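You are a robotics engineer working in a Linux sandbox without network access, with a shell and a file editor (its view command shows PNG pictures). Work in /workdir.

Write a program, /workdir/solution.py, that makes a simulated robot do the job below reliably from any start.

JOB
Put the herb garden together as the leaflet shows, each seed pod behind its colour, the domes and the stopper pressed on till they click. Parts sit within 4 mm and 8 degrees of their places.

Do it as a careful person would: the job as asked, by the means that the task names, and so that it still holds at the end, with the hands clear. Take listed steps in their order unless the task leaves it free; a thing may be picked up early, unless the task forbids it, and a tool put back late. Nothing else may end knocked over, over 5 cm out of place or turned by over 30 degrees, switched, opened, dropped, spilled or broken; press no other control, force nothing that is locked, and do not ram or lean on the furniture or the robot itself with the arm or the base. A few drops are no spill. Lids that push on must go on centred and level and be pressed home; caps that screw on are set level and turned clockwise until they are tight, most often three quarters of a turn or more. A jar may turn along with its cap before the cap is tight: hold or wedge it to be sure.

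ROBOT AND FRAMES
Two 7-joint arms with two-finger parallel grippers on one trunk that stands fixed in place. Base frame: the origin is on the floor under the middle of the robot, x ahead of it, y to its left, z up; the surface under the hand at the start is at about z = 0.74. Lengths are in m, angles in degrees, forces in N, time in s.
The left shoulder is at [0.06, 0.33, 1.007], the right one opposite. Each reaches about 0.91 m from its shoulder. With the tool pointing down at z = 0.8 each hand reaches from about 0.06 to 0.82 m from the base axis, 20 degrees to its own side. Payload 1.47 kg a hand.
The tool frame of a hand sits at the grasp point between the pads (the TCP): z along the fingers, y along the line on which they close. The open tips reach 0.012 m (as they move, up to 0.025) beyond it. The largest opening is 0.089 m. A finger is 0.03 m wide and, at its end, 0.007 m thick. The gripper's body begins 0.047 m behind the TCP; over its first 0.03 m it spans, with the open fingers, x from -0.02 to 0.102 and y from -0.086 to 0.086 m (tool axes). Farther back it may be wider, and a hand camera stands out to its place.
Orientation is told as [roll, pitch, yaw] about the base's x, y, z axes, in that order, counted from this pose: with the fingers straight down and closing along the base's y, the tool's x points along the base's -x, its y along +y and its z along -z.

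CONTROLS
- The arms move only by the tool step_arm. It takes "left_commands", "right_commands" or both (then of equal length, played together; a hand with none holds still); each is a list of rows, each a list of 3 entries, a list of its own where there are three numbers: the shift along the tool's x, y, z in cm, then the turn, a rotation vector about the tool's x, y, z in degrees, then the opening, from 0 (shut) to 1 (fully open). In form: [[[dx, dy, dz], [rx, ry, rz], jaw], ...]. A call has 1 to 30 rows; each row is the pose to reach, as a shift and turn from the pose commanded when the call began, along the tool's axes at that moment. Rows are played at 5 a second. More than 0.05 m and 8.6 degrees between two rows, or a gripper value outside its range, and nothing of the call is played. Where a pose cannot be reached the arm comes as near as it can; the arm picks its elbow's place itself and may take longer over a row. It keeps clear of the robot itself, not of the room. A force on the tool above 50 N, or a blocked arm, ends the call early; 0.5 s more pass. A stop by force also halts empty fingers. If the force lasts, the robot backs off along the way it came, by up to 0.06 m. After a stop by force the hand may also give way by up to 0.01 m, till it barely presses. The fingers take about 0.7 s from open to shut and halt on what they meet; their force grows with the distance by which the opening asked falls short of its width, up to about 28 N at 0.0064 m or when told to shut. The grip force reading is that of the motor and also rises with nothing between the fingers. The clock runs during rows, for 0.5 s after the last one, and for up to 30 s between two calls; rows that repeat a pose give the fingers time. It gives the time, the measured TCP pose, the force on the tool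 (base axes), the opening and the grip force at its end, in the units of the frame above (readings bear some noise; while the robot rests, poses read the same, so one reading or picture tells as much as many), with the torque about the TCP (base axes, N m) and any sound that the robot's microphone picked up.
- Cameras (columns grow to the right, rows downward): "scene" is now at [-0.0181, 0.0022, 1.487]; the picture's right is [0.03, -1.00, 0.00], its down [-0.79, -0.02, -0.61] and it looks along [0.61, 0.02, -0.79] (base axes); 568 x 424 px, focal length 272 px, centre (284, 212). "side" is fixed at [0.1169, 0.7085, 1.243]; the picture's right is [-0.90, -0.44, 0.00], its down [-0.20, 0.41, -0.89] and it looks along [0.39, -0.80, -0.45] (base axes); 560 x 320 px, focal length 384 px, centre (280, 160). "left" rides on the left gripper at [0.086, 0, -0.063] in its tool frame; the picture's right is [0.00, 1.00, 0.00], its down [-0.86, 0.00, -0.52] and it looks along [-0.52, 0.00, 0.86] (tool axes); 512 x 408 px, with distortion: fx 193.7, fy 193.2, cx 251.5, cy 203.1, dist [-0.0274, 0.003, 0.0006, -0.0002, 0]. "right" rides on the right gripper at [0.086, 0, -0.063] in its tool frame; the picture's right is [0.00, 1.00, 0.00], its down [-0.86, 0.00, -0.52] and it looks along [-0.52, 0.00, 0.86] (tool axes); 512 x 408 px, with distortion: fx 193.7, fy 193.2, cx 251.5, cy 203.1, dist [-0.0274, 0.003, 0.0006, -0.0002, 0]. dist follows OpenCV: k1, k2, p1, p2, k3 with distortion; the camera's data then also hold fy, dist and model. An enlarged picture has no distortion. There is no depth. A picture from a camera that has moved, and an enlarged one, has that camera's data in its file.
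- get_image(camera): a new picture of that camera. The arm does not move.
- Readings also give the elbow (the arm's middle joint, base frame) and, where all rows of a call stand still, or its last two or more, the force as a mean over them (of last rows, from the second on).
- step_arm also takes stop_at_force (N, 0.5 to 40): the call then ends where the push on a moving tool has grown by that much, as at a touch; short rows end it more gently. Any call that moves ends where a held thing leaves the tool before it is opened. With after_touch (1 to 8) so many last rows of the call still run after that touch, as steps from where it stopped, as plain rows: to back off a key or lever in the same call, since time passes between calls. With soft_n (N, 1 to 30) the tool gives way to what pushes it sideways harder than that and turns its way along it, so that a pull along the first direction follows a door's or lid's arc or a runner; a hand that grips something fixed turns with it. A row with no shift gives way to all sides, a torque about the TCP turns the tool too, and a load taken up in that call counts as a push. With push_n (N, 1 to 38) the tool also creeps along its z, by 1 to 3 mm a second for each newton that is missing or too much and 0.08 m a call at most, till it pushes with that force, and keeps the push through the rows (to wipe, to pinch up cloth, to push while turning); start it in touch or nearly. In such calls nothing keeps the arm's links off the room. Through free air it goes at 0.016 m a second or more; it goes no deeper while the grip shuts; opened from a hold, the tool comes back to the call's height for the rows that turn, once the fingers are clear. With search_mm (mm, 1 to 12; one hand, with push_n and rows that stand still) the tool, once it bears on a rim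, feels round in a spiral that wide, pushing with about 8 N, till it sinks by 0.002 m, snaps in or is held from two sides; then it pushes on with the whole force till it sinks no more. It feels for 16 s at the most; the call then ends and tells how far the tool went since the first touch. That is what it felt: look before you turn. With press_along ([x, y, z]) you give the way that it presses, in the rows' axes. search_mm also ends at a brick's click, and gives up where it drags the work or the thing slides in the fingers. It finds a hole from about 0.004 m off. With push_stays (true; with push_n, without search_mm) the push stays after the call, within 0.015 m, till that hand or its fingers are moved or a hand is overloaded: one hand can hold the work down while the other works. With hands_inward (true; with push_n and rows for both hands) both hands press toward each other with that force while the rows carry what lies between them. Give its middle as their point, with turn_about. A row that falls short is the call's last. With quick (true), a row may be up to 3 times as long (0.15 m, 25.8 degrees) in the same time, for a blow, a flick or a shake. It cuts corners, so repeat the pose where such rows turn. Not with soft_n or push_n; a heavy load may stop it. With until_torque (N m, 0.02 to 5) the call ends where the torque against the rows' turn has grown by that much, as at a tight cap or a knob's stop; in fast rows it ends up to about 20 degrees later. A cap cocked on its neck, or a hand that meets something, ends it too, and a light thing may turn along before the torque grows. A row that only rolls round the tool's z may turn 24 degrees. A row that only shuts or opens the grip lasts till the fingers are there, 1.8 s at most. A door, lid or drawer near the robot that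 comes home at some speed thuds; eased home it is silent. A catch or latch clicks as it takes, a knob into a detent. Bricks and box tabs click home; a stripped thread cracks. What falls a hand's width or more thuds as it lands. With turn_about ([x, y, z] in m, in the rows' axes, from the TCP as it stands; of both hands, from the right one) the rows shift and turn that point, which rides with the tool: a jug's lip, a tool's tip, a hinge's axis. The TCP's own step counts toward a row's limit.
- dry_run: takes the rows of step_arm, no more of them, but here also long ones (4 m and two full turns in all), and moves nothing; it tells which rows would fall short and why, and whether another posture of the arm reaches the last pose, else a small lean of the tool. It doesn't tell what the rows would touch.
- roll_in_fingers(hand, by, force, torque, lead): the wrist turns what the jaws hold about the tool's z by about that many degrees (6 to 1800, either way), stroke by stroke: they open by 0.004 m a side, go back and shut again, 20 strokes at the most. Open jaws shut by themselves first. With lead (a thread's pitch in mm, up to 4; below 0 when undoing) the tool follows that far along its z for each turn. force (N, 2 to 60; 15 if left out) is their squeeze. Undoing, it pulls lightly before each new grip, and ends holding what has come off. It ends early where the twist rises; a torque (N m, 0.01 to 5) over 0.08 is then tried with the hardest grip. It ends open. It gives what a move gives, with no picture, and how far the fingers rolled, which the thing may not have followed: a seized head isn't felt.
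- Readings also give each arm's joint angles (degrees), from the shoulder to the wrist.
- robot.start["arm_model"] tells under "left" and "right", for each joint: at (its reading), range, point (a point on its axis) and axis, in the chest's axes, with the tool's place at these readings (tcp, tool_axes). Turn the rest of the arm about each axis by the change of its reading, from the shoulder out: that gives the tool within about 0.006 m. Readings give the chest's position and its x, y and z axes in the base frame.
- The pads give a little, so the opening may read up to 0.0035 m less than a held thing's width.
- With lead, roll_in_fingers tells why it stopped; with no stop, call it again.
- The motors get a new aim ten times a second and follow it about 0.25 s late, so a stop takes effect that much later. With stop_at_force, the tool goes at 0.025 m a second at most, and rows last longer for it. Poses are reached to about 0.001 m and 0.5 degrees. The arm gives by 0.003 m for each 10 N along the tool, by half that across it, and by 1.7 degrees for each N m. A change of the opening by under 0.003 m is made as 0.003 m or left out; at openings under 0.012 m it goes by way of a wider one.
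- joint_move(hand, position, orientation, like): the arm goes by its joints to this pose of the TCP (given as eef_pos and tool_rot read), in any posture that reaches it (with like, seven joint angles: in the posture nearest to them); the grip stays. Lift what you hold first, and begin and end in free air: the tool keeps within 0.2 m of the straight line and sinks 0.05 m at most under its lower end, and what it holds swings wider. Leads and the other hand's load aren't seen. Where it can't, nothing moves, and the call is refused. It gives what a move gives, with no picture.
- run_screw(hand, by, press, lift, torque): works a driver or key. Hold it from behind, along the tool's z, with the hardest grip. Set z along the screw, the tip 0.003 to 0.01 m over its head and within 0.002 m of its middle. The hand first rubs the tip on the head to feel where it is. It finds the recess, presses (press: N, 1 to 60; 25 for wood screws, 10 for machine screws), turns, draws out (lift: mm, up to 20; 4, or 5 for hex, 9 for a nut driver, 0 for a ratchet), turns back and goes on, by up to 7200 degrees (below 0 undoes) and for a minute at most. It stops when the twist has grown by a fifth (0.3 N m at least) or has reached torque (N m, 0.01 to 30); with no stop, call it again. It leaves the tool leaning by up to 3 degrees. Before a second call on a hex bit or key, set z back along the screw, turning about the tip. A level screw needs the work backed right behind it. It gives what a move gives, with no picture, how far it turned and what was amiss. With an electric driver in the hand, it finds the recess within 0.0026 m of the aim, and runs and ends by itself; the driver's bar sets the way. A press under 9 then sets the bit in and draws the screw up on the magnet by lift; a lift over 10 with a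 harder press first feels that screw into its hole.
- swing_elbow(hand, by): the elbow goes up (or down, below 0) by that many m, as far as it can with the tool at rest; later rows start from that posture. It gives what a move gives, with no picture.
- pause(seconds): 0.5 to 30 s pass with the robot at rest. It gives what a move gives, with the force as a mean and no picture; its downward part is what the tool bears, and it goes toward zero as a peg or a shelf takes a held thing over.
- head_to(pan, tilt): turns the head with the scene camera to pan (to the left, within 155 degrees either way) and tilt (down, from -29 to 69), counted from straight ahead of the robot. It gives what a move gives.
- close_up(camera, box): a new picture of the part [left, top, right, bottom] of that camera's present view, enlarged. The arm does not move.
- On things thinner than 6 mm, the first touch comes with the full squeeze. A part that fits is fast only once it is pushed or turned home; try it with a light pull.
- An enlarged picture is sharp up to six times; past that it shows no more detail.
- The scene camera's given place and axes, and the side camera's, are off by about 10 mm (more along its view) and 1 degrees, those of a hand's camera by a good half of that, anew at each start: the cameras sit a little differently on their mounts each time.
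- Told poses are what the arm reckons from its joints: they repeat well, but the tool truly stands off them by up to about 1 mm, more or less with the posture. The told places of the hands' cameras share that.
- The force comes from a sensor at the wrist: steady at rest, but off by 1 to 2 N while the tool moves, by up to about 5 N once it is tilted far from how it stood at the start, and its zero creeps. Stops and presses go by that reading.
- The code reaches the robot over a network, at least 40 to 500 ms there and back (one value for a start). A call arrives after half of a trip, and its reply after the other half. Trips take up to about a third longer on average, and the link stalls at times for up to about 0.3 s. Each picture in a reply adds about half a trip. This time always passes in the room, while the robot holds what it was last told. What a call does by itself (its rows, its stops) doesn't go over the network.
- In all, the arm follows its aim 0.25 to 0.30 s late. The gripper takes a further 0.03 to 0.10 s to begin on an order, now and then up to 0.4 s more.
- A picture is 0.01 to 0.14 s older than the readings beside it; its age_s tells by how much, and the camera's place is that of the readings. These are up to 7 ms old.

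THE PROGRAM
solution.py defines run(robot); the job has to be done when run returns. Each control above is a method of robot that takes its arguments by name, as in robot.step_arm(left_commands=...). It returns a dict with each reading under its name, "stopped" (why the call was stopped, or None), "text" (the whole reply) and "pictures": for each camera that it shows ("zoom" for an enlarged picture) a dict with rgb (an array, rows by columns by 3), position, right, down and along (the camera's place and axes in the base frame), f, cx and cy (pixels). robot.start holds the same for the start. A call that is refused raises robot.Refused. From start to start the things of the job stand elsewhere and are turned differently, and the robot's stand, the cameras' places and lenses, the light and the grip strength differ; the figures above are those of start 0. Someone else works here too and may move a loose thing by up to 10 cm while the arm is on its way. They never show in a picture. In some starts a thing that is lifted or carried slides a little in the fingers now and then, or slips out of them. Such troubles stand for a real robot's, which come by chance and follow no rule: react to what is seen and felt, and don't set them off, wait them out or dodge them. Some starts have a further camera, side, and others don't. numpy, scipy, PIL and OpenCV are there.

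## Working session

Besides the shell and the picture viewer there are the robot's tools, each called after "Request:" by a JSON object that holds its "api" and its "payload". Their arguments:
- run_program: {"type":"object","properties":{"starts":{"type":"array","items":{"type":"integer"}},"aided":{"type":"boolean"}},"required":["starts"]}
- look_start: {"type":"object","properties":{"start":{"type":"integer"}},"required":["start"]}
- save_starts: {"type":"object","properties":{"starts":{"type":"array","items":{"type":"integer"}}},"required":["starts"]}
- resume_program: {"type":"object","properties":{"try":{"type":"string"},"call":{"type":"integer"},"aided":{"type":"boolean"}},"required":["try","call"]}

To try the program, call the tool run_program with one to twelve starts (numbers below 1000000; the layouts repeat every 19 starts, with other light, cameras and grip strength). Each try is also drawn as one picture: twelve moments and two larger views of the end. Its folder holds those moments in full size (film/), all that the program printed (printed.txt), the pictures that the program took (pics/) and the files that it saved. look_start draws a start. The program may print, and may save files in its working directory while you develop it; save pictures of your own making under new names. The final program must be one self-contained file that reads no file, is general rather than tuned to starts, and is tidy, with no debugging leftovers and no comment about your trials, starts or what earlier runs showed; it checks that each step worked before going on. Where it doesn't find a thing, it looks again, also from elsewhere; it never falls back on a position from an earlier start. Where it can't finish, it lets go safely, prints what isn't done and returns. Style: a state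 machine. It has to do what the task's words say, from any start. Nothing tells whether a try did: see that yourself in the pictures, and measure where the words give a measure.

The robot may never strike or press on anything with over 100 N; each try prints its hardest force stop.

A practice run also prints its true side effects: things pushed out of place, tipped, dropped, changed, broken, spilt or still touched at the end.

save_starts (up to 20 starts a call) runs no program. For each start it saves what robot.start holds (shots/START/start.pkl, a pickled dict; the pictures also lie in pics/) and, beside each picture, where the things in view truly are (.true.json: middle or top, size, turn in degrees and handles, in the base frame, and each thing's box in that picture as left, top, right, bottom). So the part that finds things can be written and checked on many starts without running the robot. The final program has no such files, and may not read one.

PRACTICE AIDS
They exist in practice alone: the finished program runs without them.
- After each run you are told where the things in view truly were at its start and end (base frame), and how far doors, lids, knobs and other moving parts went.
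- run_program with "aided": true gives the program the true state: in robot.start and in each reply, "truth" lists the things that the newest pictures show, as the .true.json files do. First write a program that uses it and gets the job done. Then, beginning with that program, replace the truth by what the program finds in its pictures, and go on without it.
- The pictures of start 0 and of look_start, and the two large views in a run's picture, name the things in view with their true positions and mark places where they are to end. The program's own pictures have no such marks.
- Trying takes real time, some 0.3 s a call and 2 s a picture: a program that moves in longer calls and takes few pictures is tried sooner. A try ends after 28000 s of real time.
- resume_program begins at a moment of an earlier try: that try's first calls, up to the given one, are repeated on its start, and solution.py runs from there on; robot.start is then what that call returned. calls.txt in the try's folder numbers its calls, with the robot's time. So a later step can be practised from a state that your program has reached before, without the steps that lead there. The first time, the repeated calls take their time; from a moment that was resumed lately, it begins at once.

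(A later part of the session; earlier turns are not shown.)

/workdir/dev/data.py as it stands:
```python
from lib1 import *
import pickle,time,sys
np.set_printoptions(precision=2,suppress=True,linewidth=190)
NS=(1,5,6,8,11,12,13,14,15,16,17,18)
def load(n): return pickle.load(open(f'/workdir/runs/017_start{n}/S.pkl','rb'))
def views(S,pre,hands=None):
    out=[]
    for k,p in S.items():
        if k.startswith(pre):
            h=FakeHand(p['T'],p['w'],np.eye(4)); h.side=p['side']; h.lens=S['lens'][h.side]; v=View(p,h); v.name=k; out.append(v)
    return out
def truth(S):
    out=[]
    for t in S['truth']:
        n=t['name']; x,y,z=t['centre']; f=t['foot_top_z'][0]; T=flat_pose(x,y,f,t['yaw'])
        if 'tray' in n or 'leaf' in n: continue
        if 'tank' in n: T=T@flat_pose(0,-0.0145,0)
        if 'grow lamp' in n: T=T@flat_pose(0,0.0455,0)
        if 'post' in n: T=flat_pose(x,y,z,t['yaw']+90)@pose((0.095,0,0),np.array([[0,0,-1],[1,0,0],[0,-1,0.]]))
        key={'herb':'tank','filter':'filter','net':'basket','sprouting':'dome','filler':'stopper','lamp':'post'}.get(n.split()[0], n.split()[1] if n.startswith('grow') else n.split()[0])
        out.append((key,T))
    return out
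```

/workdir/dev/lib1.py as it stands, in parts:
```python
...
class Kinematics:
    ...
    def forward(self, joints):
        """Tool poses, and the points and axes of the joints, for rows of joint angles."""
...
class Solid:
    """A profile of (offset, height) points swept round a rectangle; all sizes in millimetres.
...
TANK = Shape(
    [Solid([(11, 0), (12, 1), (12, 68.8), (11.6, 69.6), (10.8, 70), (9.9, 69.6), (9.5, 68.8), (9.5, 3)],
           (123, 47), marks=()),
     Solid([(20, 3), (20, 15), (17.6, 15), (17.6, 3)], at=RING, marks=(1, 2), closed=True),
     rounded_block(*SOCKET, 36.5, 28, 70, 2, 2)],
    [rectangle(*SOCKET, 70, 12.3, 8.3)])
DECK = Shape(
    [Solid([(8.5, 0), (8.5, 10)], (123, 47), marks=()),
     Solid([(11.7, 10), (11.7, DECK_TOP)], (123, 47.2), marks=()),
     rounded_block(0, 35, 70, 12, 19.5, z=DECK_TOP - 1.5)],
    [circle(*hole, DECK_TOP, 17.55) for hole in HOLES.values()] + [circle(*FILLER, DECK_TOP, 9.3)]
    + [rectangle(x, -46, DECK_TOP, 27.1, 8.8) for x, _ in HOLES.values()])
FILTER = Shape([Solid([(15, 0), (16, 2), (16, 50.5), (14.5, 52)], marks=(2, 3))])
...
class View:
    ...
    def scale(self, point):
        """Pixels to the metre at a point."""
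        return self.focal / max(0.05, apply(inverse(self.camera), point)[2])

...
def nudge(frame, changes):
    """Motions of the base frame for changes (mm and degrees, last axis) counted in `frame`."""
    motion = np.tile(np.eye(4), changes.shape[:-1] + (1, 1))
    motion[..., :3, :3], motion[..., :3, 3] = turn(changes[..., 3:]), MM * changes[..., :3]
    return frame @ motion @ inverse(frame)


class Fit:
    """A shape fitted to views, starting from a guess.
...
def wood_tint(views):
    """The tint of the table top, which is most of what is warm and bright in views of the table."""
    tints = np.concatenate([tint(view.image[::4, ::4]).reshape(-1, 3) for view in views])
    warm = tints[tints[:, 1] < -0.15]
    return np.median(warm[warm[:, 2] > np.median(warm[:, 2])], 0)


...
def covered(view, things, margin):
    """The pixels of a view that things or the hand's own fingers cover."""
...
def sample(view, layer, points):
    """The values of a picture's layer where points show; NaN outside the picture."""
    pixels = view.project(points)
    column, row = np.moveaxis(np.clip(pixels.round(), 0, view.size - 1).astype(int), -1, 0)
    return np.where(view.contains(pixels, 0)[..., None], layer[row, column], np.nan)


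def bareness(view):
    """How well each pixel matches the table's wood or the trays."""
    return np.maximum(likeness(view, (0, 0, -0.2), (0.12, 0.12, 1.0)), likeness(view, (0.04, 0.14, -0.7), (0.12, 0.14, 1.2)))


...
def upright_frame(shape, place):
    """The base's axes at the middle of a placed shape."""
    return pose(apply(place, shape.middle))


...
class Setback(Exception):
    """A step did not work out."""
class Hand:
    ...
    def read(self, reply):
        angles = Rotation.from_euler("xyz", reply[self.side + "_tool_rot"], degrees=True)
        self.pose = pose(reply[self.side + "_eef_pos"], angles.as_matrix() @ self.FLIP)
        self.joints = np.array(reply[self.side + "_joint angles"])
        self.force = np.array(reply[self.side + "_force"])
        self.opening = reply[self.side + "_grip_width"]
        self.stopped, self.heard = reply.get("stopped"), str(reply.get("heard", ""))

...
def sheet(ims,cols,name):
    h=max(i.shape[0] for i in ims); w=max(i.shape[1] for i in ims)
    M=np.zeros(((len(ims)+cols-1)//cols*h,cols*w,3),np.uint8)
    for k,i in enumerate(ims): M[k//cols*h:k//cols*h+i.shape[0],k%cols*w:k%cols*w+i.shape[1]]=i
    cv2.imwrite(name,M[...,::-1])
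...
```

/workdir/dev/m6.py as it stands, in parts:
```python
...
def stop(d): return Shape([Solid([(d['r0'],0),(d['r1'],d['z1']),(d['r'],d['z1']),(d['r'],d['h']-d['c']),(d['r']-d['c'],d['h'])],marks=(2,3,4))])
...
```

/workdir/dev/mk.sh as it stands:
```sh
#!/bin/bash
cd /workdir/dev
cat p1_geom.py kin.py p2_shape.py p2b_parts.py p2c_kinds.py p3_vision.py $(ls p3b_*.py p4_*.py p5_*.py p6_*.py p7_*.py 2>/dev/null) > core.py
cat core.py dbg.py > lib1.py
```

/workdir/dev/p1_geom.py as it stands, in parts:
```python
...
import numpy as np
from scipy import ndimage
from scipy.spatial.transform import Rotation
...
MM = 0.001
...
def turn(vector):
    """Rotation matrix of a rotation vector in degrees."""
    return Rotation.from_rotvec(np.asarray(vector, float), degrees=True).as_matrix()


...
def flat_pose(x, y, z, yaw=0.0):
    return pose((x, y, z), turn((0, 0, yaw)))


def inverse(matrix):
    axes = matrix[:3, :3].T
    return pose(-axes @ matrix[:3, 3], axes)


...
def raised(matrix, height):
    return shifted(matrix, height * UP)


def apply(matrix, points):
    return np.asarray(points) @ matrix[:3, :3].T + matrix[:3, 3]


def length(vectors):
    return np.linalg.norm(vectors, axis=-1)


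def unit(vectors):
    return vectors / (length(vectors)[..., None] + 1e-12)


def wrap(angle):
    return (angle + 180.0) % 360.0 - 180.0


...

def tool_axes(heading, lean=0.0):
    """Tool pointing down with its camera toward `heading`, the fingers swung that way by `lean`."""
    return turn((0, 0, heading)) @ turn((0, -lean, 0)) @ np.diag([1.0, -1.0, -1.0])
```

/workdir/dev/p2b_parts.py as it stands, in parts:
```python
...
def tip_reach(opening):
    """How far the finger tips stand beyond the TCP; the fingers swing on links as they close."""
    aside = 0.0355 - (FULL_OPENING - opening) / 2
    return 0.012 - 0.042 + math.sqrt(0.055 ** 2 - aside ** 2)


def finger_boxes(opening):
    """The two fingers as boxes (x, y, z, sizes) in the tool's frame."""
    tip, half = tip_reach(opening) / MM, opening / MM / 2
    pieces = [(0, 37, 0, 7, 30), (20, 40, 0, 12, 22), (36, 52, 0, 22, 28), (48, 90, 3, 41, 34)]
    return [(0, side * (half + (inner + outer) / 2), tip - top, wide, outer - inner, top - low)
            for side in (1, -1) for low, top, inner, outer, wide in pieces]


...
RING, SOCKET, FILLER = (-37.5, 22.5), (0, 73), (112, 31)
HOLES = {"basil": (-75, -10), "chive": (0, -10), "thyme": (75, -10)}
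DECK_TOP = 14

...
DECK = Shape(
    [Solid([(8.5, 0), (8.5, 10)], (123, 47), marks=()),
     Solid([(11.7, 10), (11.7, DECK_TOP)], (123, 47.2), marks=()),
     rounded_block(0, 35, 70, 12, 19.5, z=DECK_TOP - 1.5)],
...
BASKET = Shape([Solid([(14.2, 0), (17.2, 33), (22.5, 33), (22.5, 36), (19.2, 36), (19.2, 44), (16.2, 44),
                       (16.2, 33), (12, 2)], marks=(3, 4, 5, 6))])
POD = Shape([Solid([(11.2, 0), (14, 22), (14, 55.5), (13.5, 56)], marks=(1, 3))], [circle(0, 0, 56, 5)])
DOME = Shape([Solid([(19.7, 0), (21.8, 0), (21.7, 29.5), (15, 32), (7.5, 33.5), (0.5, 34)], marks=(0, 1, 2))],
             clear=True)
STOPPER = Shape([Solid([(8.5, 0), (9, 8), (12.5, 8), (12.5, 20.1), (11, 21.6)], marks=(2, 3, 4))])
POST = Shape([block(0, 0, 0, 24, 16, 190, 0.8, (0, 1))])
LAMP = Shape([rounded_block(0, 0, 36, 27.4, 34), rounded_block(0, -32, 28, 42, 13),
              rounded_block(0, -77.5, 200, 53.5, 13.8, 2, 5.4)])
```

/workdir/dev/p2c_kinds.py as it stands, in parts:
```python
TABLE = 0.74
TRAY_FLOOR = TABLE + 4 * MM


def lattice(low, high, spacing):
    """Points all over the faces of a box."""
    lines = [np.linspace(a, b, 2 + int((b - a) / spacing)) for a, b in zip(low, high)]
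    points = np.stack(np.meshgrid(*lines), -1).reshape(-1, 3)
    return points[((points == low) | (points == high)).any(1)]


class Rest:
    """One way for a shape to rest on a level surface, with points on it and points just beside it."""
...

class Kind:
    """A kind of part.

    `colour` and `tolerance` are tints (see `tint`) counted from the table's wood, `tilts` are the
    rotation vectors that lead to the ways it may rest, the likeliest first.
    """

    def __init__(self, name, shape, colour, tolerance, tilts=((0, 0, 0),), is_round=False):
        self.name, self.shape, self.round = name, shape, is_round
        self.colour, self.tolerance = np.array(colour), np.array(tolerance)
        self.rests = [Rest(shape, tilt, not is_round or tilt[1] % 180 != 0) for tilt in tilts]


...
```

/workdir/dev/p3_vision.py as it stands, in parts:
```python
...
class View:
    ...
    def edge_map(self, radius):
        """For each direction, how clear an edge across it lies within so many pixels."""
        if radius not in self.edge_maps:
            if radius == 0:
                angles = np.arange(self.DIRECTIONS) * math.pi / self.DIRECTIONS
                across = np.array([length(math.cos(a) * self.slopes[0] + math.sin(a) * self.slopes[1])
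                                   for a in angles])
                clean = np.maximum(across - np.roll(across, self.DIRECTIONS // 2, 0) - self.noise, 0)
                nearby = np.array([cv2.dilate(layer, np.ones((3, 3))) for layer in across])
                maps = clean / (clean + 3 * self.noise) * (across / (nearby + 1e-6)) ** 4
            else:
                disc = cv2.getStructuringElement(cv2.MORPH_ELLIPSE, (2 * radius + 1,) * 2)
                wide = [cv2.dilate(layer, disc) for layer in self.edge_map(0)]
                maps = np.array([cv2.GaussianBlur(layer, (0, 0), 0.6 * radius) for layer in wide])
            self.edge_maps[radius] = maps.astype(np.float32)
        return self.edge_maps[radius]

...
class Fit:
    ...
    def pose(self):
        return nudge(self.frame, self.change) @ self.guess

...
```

View /tmp/a.png

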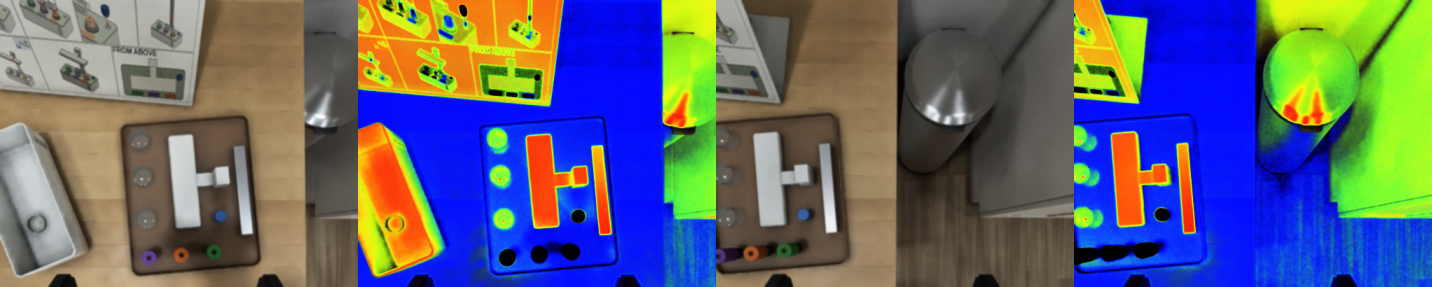

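```bash
cd /workdir/dev; sed -i 's/^from scipy import ndimage/from scipy import ndimage, optimize/' p1_geom.py
cat >> p3b_find.py <<'E'
def solve_mount(fits, lens):
    """How a camera truly sits on its mount, from fits of one level thing seen from several sides.

    Returns the mount's correction and the typical gap (mm) that is left between shape and pictures.
    """
    place = fits[0].guess

    def gaps(values):
        mount, placed = nudge(np.eye(4), values[:6]), nudge(place, values[6:]) @ place
        rows = [values / (15, 15, 15, 2, 2, 2, 30, 30, 0.7, 0.1, 0.1, 5)]
        for fit in fits:
            for view, points, normals, span, found, clearness in fit.matches:
                pixels = view.pixels(apply(inverse(view.told @ mount) @ placed, points))
                rows.append(((pixels - found) * normals).sum(1) * clearness / view.scale(place[:3, 3]) / MM)
        return np.concatenate(rows)

    best = optimize.least_squares(gaps, np.zeros(12), loss="soft_l1", diff_step=None)
    return nudge(np.eye(4), best.x[:6]), best.x, float(np.sqrt(np.mean(best.fun ** 2)))


E
./mk.sh; cat > t_cal.py <<'E'
from data import *
def run(n):
    S=load(n); TR=dict(truth(S)); V=views(S,'deck'); h=V[0].hand
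    G=TR['deck']
    fits=[Fit([v],DECK,G,(7,7,5,.7,.7,1.5)) for v in V]
    M,x,rms=solve_mount(fits,None)
    out=[]
    for v in V:
        v.hand.mount=M; f=Fit([v],DECK,G,(2,2,2,0,0,1)); out.append(f.change[[0,1,2,5]])
    out=np.array(out)
    # leave-some-out
    M2,x2,_=solve_mount([fits[i] for i in (0,1,3,4) if i<len(fits)],None)
    print(n,len(V),'q',np.array([f.quality for f in fits]),'mount',x[:6],'deck',x[6:],f'rms {rms:.2f}','sd',out.std(0),'sub',(x2-x)[:3])
for n in map(int,sys.argv[1:]): run(n)
E
python t_cal.py 1 5 6 8 11 12 > /tmp/o1 & python t_cal.py 13 14 15 16 17 18 > /tmp/o2; wait; cat /tmp/o1 /tmp/o2
```

```text
1 6 q [0.91 0.87 0.86 0.89 0.9  0.9 ] mount [-1.51 -4.48  1.42 -0.21  0.35 -0.1 ] deck [-0.82  0.28 -1.4   0.06  0.05  0.12] rms 0.22 sd [0.07 0.04 0.17 0.02] sub [0.48 0.36 0.04]
5 6 q [0.83 0.81 0.8  0.81 0.83 0.86] mount [-2.1  -5.1   7.02 -0.16 -0.27 -0.21] deck [ 0.38 -0.95 -1.42 -0.   -0.   -0.46] rms 0.29 sd [0.1  0.03 0.21 0.03] sub [-0.57  0.03  0.09]
6 6 q [0.84 0.81 0.85 0.82 0.85 0.83] mount [ 4.72 -7.16 -4.27  0.45  0.1  -0.21] deck [ 1.01 -1.06 -1.22 -0.02  0.01  0.33] rms 0.30 sd [0.04 0.12 0.13 0.03] sub [ 0.22  0.08 -0.09]
8 6 q [0.9  0.88 0.92 0.89 0.91 0.91] mount [ 2.26 -3.47  2.8  -0.09 -0.27  0.34] deck [-0.94  0.68 -2.33 -0.03  0.15  0.03] rms 0.22 sd [0.06 0.09 0.12 0.05] sub [-0.07  0.05 -0.16]
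11 6 q [0.83 0.8  0.81 0.78 0.83 0.85] mount [ 2.5   2.2  -2.24 -0.42 -0.72  0.25] deck [ 0.77 -0.22 -0.92  0.09 -0.14 -0.75] rms 0.29 sd [0.06 0.05 0.33 0.03] sub [0.03 0.25 0.04]
12 6 q [0.84 0.8  0.82 0.8  0.85 0.86] mount [-2.32 -1.05  4.07  0.55  0.8  -0.32] deck [ 0.21  0.22 -1.02  0.04 -0.01  0.62] rms 0.31 sd [0.14 0.09 0.11 0.04] sub [-0.11  0.34 -0.15]
13 6 q [0.88 0.86 0.89 0.85 0.89 0.9 ] mount [-0.19  2.5   8.15  0.48 -0.12 -0.11] deck [ 0.09  0.63 -0.79  0.04 -0.03 -0.91] rms 0.25 sd [0.07 0.11 0.17 0.02] sub [-0.59  0.09  0.02]
14 6 q [0.87 0.86 0.86 0.85 0.88 0.89] mount [-2.93  4.55 -3.91  0.22 -0.16  0.05] deck [-0.4  -0.13 -1.44 -0.01  0.07 -0.22] rms 0.24 sd [0.05 0.09 0.16 0.03] sub [ 0.59  0.06 -0.24]
15 6 q [0.92 0.88 0.9  0.87 0.91 0.92] mount [-0.12 -6.06  2.73 -0.16 -0.01 -0.25] deck [ 1.   -1.41 -0.42  0.   -0.14 -0.54] rms 0.24 sd [0.1  0.08 0.26 0.04] sub [0.53 0.21 0.21]
16 6 q [0.89 0.87 0.88 0.86 0.9  0.9 ] mount [ 2.52  0.36 -6.87 -0.19 -0.63  0.56] deck [-0.77  0.96 -1.3   0.01  0.   -0.22] rms 0.23 sd [0.09 0.08 0.19 0.03] sub [ 0.38  0.48 -0.03]
17 6 q [0.88 0.85 0.86 0.87 0.88 0.9 ] mount [-4.95  5.55 -7.75 -0.01  1.16 -2.1 ] deck [-0.81 -0.35 -2.02  0.03  0.05  2.08] rms 0.28 sd [0.19 0.08 0.24 0.06] sub [0.32 0.33 0.05]
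18 6 q [0.85 0.83 0.82 0.81 0.84 0.85] mount [ 5.62 -2.56 -8.04 -0.4   0.2  -1.27] deck [ 0.26 -0.57 -1.18  0.01  0.03  0.54] rms 0.28 sd [0.11 0.04 0.2  0.03] sub [0.36 0.59 0.06]
```

```bash
cd /workdir/dev; cat > t_cal.py <<'E'
from data import *
def run(n):
    S=load(n); TR=dict(truth(S)); V=views(S,'deck')+views(S,'ov_left'); h=V[0].hand
    G=TR['deck']
    fits=[Fit([v],DECK,G,(7,7,5,.7,.7,1.5)) for v in V]
    M,x,rms=solve_mount(fits,None)
    out=[]
    for v in V:
        v.hand.mount=M; f=Fit([v],DECK,G,(2,2,2,0,0,1)); out.append(f.change[[0,1,2,5]])
    out=np.array(out)
    f=Fit(V[-2:],TANK,TR['tank'],(3,3,2,0,0,1),upright_frame(TANK,TR['tank'])); g=Fit(V[-2:],FILTER,TR['filter'],(3,3,2,0,0,0),upright_frame(FILTER,TR['filter']))
    print(n,'mount',x[:6],'deck',x[[6,7,8,11]],f'rms {rms:.2f}','sd',out.std(0),'tank',f.change[[0,1,2,5]],'filter',g.change[:3])
for n in map(int,sys.argv[1:]): run(n)
E
python t_cal.py 1 5 6 8 11 12 > /tmp/o1 & python t_cal.py 13 14 15 16 17 18 > /tmp/o2; wait; cat /tmp/o1 /tmp/o2
```

```text
1 mount [-1.91 -4.01  1.7  -0.1   0.4   0.02] deck [-0.84  0.29 -1.6   0.02] rms 0.32 sd [0.11 0.17 0.35 0.03] tank [-0.81  2.4  -0.61  1.22] filter [-1.38  0.07 -0.26]
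5 mount [-2.49 -5.15  7.04 -0.16 -0.17 -0.27] deck [ 0.39 -0.95 -1.61 -0.37] rms 0.37 sd [0.12 0.26 0.31 0.03] tank [ 1.03 -0.93  0.8   1.18] filter [ 1.58 -1.07 -0.72]
6 mount [ 5.04 -7.06 -4.13  0.46 -0.08  0.31] deck [ 1.   -1.04 -1.25 -0.23] rms 0.42 sd [0.11 0.15 0.34 0.02] tank [ 1.    4.56  2.46 -0.  ] filter [ 0.76 -0.38  0.25]
8 mount [ 2.19 -2.81  3.03  0.05 -0.28  0.44] deck [-0.99  0.71 -2.29 -0.06] rms 0.30 sd [0.12 0.24 0.32 0.04] tank [-0.22  0.02 -4.86  0.08] filter [-0.78  0.49 -0.09]
11 mount [ 1.85  1.9  -2.41 -0.49 -0.44 -0.28] deck [ 0.78 -0.2  -0.81 -0.16] rms 0.37 sd [0.1  0.15 0.41 0.03] tank [-0.54 -0.42  4.54 -0.03] filter [0.9  0.56 0.78]
12 mount [-2.65 -1.51  4.1   0.47  0.66  0.44] deck [ 0.24  0.23 -1.18 -0.14] rms 0.39 sd [0.21 0.23 0.33 0.03] tank [ 1.78  0.71 -2.37 -0.11] filter [ 0.11  0.85 -0.33]
13 mount [-1.18  2.69  8.11  0.5   0.24 -0.6 ] deck [ 0.07  0.69 -0.63 -0.33] rms 0.35 sd [0.14 0.2  0.3  0.04] tank [-0.68  2.45  2.8  -0.28] filter [-0.53  1.26  1.29]
14 mount [-3.4   4.85 -3.87  0.27  0.01 -0.23] deck [-0.42 -0.12 -1.42  0.11] rms 0.30 sd [0.06 0.09 0.15 0.03] tank [-0.45 -1.43  0.32  0.21] filter [-0.55 -0.01  0.01]
15 mount [-0.52 -5.96  2.67 -0.14  0.1  -0.33] deck [ 1.   -1.4  -0.43 -0.42] rms 0.29 sd [0.11 0.21 0.32 0.04] tank [-0.36 -1.16  5.08 -0.31] filter [ 2.42 -0.97  0.52]
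16 mount [ 1.89  0.47 -6.89 -0.16 -0.4   0.2 ] deck [-0.78  0.98 -1.33  0.2 ] rms 0.29 sd [0.08 0.12 0.19 0.03] tank [ 1.64 -0.07 -3.5  -0.32] filter [ 0.52  1.39 -0.07]
17 mount [-3.82  5.35 -7.61  0.01  0.36 -0.07] deck [-0.84 -0.36 -2.46 -0.09] rms 0.39 sd [0.22 0.31 0.29 0.03] tank [ 1.34  1.3  -4.22  0.56] filter [ 0.45  0.86 -1.75]
18 mount [ 5.82 -2.49 -7.96 -0.39  0.08 -0.95] deck [ 0.25 -0.57 -1.2   0.21] rms 0.35 sd [0.11 0.05 0.27 0.03] tank [ 0.71  1.33  1.37 -0.32] filter [ 0.14 -0.04  0.48]
```

```bash
cd /workdir/dev; python - <<'E'
s=open('p2b_parts.py').read()
s=s.replace("DECK_TOP = 14","DECK_TOP = 13")
s=s.replace("[Solid([(8.5, 0), (8.5, 10)], (123, 47), marks=()),\n     Solid([(11.7, 10), (11.7, DECK_TOP)]","[Solid([(8.5, 0), (8.5, 9)], (123, 47), marks=()),\n     Solid([(11.7, 9), (11.7, DECK_TOP)]")
s=s.replace("return 0.012 - 0.042 + math.sqrt","return 0.0129 - 0.042 + math.sqrt")
open('p2b_parts.py','w').write(s)

s=open('p2c_kinds.py').read()
a=s.index('class Kind:')
s=s[:a]+'''class Grip:
    """A way to hold a part: the point `pad` mm along the edge of the finger tips lies at `point` of the part."""

    def __init__(self, width, axes, pad, point, cost=0.0, spare=16):
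        self.width, self.opening, self.cost = width * MM, (width + spare) * MM, cost
        self.tool = pose(np.multiply(point, MM) - axes @ (pad * MM, 0, tip_reach(self.width)), axes)


def top_grips(width, lowest, steepest, heading=0, at=(0, 0), cost=0.0):
    """Grips from above, upright or leaning, in which the fingers reach down to `lowest` on the part."""
    return [Grip(width, tool_axes(heading, lean), -8 * np.sign(lean),
                 (*at, lowest + 7 * math.sin(math.radians(abs(lean)))), cost + (lean / 32) ** 2)
            for lean in range(-steepest, steepest + 1, 10)]


class Kind:
    """A kind of part.

    `colour` and `tolerance` are tints (see `tint`) counted from the table's wood, `tilts` are the
    rotation vectors that lead to the ways it may rest, the likeliest first, and `likes` are the
    motions that leave it looking the same.
    """

    def __init__(self, name, shape, colour, tolerance, grips=(), tilts=((0, 0, 0),), likes=(np.eye(4),)):
        self.name, self.shape, self.grips, self.likes = name, shape, grips, np.array(likes)
        self.round = likes is SPINS
        self.colour, self.tolerance = np.array(colour), np.array(tolerance)
        self.rests = [Rest(shape, tilt, not self.round or tilt[1] % 180 != 0) for tilt in tilts]


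def round_kind(name, shape, grips, colour, tolerance=(0.3, 0.3, 1.0), lying=90):
    return Kind(name, shape, colour, tolerance, grips, [(0, 0, 0), (0, lying, 0), (0, 180, 0)], SPINS)


SPINS = [flat_pose(0, 0, 0, yaw) for yaw in range(0, 360, 15)]
POST_LIKES = [pose(POST.middle, turn(vector)) @ pose(-POST.middle) for vector in 180 * np.eye(4, 3)]
WHITE = (-0.22, 0.34, 0.3), (0.13, 0.13, 0.8)
POD_GRIPS = top_grips(28, 44, 30)
KINDS = {kind.name: kind for kind in [
    Kind("tank", TANK, *WHITE),
    Kind("deck", DECK, (-0.27, 0.27, 0.3), (0.1, 0.1, 0.6),
         top_grips(12.5, 16, 30, 0, (0, 35)) + top_grips(12.5, 16, 30, 180, (0, 35))),
    Kind("lamp", LAMP, *WHITE, top_grips(36, 12, 30, 90) + top_grips(27.4, 16, 30, 0) + top_grips(27.4, 16, 30, 180)),
    Kind("post", POST, *WHITE,
         [Grip(24, tool_axes(90, lean), -15, (0, -3.5, 128), abs(lean + 45) / 50, 8) for lean in (-35, -45, -55)],
         [(90, 0, 0), (0, 90, 0)], POST_LIKES),
    round_kind("filter", FILTER, top_grips(32, 34, 30), (-0.85, 0.9, -0.5)),
    round_kind("basket", BASKET, top_grips(38.4, 37.5, 20), (-0.1, 0.3, -2.1), (0.4, 0.4, 0.7), 76),
    round_kind("basil", POD, POD_GRIPS, (-0.75, -0.3, -0.8)),
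    round_kind("chive", POD, POD_GRIPS, (0.2, 1.0, -0.7)),
    round_kind("thyme", POD, POD_GRIPS, (0.55, -0.3, -0.4), (0.22, 0.22, 1.0)),
    round_kind("stopper", STOPPER, top_grips(25, 11, 30), (-0.75, 0.85, -0.3)),
    round_kind("dome", DOME, top_grips(44, 12, 30), (-0.14, 0.27, -0.2), (0.13, 0.13, 0.5))]}


class Thing:
    """A part of the kit, where it was last seen."""

    def __init__(self, kind, place):
        self.kind, self.shape, self.pose = kind, kind.shape, place

    @property
    def middle(self):
        return apply(self.pose, self.shape.middle)


class Seat:
    """A part's place (mm, in the tank's frame) and how it goes in.

    The part meets the earlier part `host` when it is `depth` above its place; from there it needs
    `force` to go home, and may click as it does.
    """

    def __init__(self, name, kind, place, host, depth, force=0, clicks=False):
        self.name, self.kind, self.host = name, KINDS[kind], host
        self.pose, self.depth, self.force, self.clicks = pose(np.multiply(place, MM)), depth * MM, force, clicks


LEAFLET = [
    Seat("filter", "filter", (*RING, 7), "tank", 8, 20),
    Seat("deck", "deck", (0, 0, 61.8), "tank", 8),
    *[Seat(f"{herb} basket", "basket", (*hole, 42), "deck", 33) for herb, hole in HOLES.items()],
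    *[Seat(f"{herb} pod", herb, (*hole, 46), f"{herb} basket", 40) for herb, hole in HOLES.items()],
    *[Seat(f"{herb} dome", "dome", (*hole, 77.5), f"{herb} basket", 8.5, 21, True) for herb, hole in HOLES.items()],
    Seat("stopper", "stopper", (*FILLER, 66), "deck", 8.8, 21, True),
    Seat("post", "post", (*SOCKET, 30), "tank", 40),
    Seat("lamp", "lamp", (*SOCKET, 193), "post", 27)]


'''
open('p2c_kinds.py','w').write(s)
E
cat > p5_plan.py <<'E'
# ----------------------------------------------------------------------------------------------
# Room to move
# ----------------------------------------------------------------------------------------------


@functools.lru_cache(maxsize=64)
def hand_points(opening):
    """Points all over the fingers, the gripper, its camera and the wrist, in the tool's frame."""
    boxes = [((x - a / 2, y - b / 2, z), (x + a / 2, y + b / 2, z + c), 4 + b / 4)
             for x, y, z, a, b, c in finger_boxes(opening)]
    boxes += [((-20, -55, -80), (102, 55, -47), 11), ((-40, -55, -170), (55, 55, -77), 16),
              ((-65, -65, -300), (65, 65, -170), 30)]
    return MM * np.concatenate([lattice(*box) for box in boxes])


class Terrain:
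    """The heights of all that stands on the table, as they are and widened by several margins."""

    CELL, CORNER, SIZE = 2 * MM, np.array([0.0, -0.9]), (560, 900)
    MARGINS = (2, 4, 8, 16, 28)
    COSTS = np.array([np.inf, 1.0, 0.5, 0.2, 0.05, 0.0])

    def __init__(self, fixtures, things):
        heights = np.full(self.SIZE, TABLE, np.float32)
        triangles = np.concatenate([np.zeros((0, 3, 3))] + [apply(t.pose, t.shape.triangles) for t in things])
        for triangle in triangles[np.argsort(triangles[..., 2].max(1))]:
            cv2.fillConvexPoly(heights, self.cells(triangle)[:, ::-1].astype(np.int32), triangle[:, 2].max())
        self.heights = np.maximum(heights, fixtures)
        self.widened = [cv2.dilate(self.heights, disc(round(margin * MM / self.CELL))) for margin in self.MARGINS]

    @classmethod
    def cells(cls, points):
        return np.clip(((points[..., :2] - cls.CORNER) / cls.CELL).round(), 0, np.subtract(cls.SIZE, 1)).astype(int)

    def headroom(self, points, margin=None):
        """How far each set of points (last but one axis) stays above the terrain."""
        heights = self.heights if margin is None else self.widened[self.MARGINS.index(margin)]
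        return (points[..., 2] - heights[tuple(np.moveaxis(self.cells(points), -1, 0))]).min(-1)

    def crowding(self, points):
        """A cost for each set of points that grows as they come nearer to anything."""
        return self.COSTS[sum(self.headroom(points, margin) > 0.5 * MM for margin in self.MARGINS)]


def map_fixtures(views, things):
    """Heights of the large things on the table that are no parts of the kit.

    They stand where no view shows the ground, and reach up as far as no view sees past them.
    """
    coarse = 4
    rows, columns = np.indices(np.floor_divide(Terrain.SIZE, coarse))
    ground = (np.dstack([rows, columns]) + 0.5) * coarse * Terrain.CELL + Terrain.CORNER
    layers = [np.where(covered(view, things, 5), np.nan, bareness(view))[..., None] for view in views]
    heights, standing = np.zeros(rows.shape, np.float32), None
    for z in TABLE + np.arange(0, 0.28, 0.02):
        bare = np.fmax.reduce([sample(view, layer, np.insert(ground, 2, z, -1))[..., 0]
                               for view, layer in zip(views, layers)])
        if standing is None:
            standing = ndimage.binary_opening(ndimage.binary_closing(bare < 0.3), iterations=3)
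        standing &= ~ndimage.binary_opening(bare > 0.3)
        heights[standing] = z + 0.02
    return np.kron(heights, np.ones((coarse, coarse), np.float32))


def spread_out(points, poses):
    """Points of a tool's frame as they stand for each of many poses."""
    return points @ poses[:, :3, :3].transpose(0, 2, 1) + poses[:, None, :3, 3]


def tool_costs(hand, tools, opening, terrain, lift):
    """How awkward it is to come down on each of many tool poses from `lift` above; infinite where it can't be done."""
    costs, joints = np.full(len(tools), np.inf), np.zeros((len(tools), 7))
    index = np.flatnonzero((tools[:, 2, 2] < -0.4) & (np.abs(tools[:, 2, 1]) < 0.2)
                           & (length(tools[:, :2, 3] - hand.arm.shoulder[:2]) < 0.9))
    if len(index):
        costs[index] = terrain.crowding(spread_out(hand_points(opening), tools[index]))
        index = index[np.isfinite(costs[index])]
    if len(index):
        found, room = hand.arm.inverse(np.concatenate([tools[index], [raised(tool, lift) for tool in tools[index]]]))
        room = np.minimum(*np.split(room, 2))
        joints[index] = found[:len(index)]
        costs[index] += np.where(room > 0, 1.2 * (1 - room) ** 2, np.inf)
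    return costs, joints


def route(hand, target, terrain, load):
    """The lowest clear way to a pose: a pose to rise to, then poses with their joints to swing to."""
    points = np.concatenate([hand_points(round(hand.opening, 3))[::3], load])
    lifts = np.arange(0, 0.34, 0.02)

    def lifted(tool):
        lowest = apply(tool, points)[:, 2].min()
        return np.array([raised(tool, max(0, TABLE + LOOSE_HEIGHT + lift - lowest)) for lift in lifts])

    halfway = (hand.pose[:3, 3] + target[:3, 3]) / 2
    inward = 0.12 * unit((hand.arm.shoulder - halfway) * (1, 1, 0))
    starts, ends = lifted(hand.pose), lifted(target)
    first, last = (starts, *hand.arm.inverse(starts, hand.joints)), (ends, *hand.arm.inverse(ends))
    first[1][:, 6] = hand.joints[6] + wrap(first[1][:, 6] - hand.joints[6])
    ways = [[first, last]]
    for place in (hand.pose[:3, 3], halfway + inward):
        between = lifted(pose(place, target[:3, :3]))
        ways.append([first, (between, *hand.arm.inverse(between)), last])
    for _, level, way in sorted((level + 3 * index, level, index) for level in range(len(lifts)) for index in range(3)):
        stops = [(poses[level], joints[level], room[level]) for poses, joints, room in ways[way]]
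        if min(room for _, _, room in stops) > -0.3:
            path = np.concatenate([np.linspace(a[1], b[1], 30) for a, b in zip(stops, stops[1:])])
            if terrain.headroom(spread_out(points, hand.arm.forward(path)[0]), 16).min() > 0.015:
                return stops[0][0], [stop[:2] for stop in stops[1:]]
    raise Setback("there is no clear way for the " + hand.side + " hand")


E
python - <<'E'
s=open('/workdir/dev/p2c_kinds.py').read()
s=s.replace("TRAY_FLOOR = TABLE + 4 * MM\n","TRAY_FLOOR = TABLE + 4 * MM\nLOOSE_HEIGHT = 0.075\n")
open('/workdir/dev/p2c_kinds.py','w').write(s)
s=open('/workdir/dev/p1_geom.py').read()
s=s.replace("def tool_axes(","def disc(radius):\n    return cv2.getStructuringElement(cv2.MORPH_ELLIPSE, (2 * radius + 1,) * 2)\n\n\ndef tool_axes(")
open('/workdir/dev/p1_geom.py','w').write(s)
s=open('/workdir/dev/p3_vision.py').read()
s=s.replace("""                disc = cv2.getStructuringElement(cv2.MORPH_ELLIPSE, (2 * radius + 1,) * 2)
                wide = [cv2.dilate(layer, disc) for""","""                wide = [cv2.dilate(layer, disc(radius)) for""")
open('/workdir/dev/p3_vision.py','w').write(s)
E
./mk.sh; cat > t_terr.py <<'E'
from data import *
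import os
def calibrated(n):
    S=load(n); TR=truth(S); D=dict(TR); out=[]
    for side,name,pre in (('left','deck','deck'),('right','lamp','zzz')):
        V=views(S,'ov_'+side); W=V+views(S,pre); w=wood_tint(V)
        fits=[Fit([v],KINDS[name].shape,D[name],(7,7,3,.3,.3,1.5)) for v in W]
        M,x,rms=solve_mount(fits,None)
        if side=='right':   # no close views of this hand: take the offset from the truth
            M=inverse(V[0].told)@pose(-np.mean([f.pose[:3,3]-D[name][:3,3] for f in fits],0))@V[0].told
        for v in V: v.hand.wood=w; v.hand.mount=M
        out+=V
    return out,[Thing(KINDS[k],T) for k,T in TR]
if __name__=='__main__':
    ims=[]
    for n in NS:
        V,things=calibrated(n); t=time.time(); F=map_fixtures(V,things); t1=time.time(); T=Terrain(F,things)
        np.save(f'/tmp/fix{n}.npy',F)
        im=cv2.applyColorMap(np.clip((T.heights-TABLE)/0.28*255,0,255).astype('u1'),cv2.COLORMAP_JET)[::-1,::-1,::-1]
        ims.append(cv2.resize(im,None,fx=.42,fy=.42,interpolation=cv2.INTER_AREA))
    print(t1-t,time.time()-t1); sheet(ims,4,'/tmp/a.png')
E
python t_terr.py
```

```text
0.22765278816223145 0.09665560722351074
```

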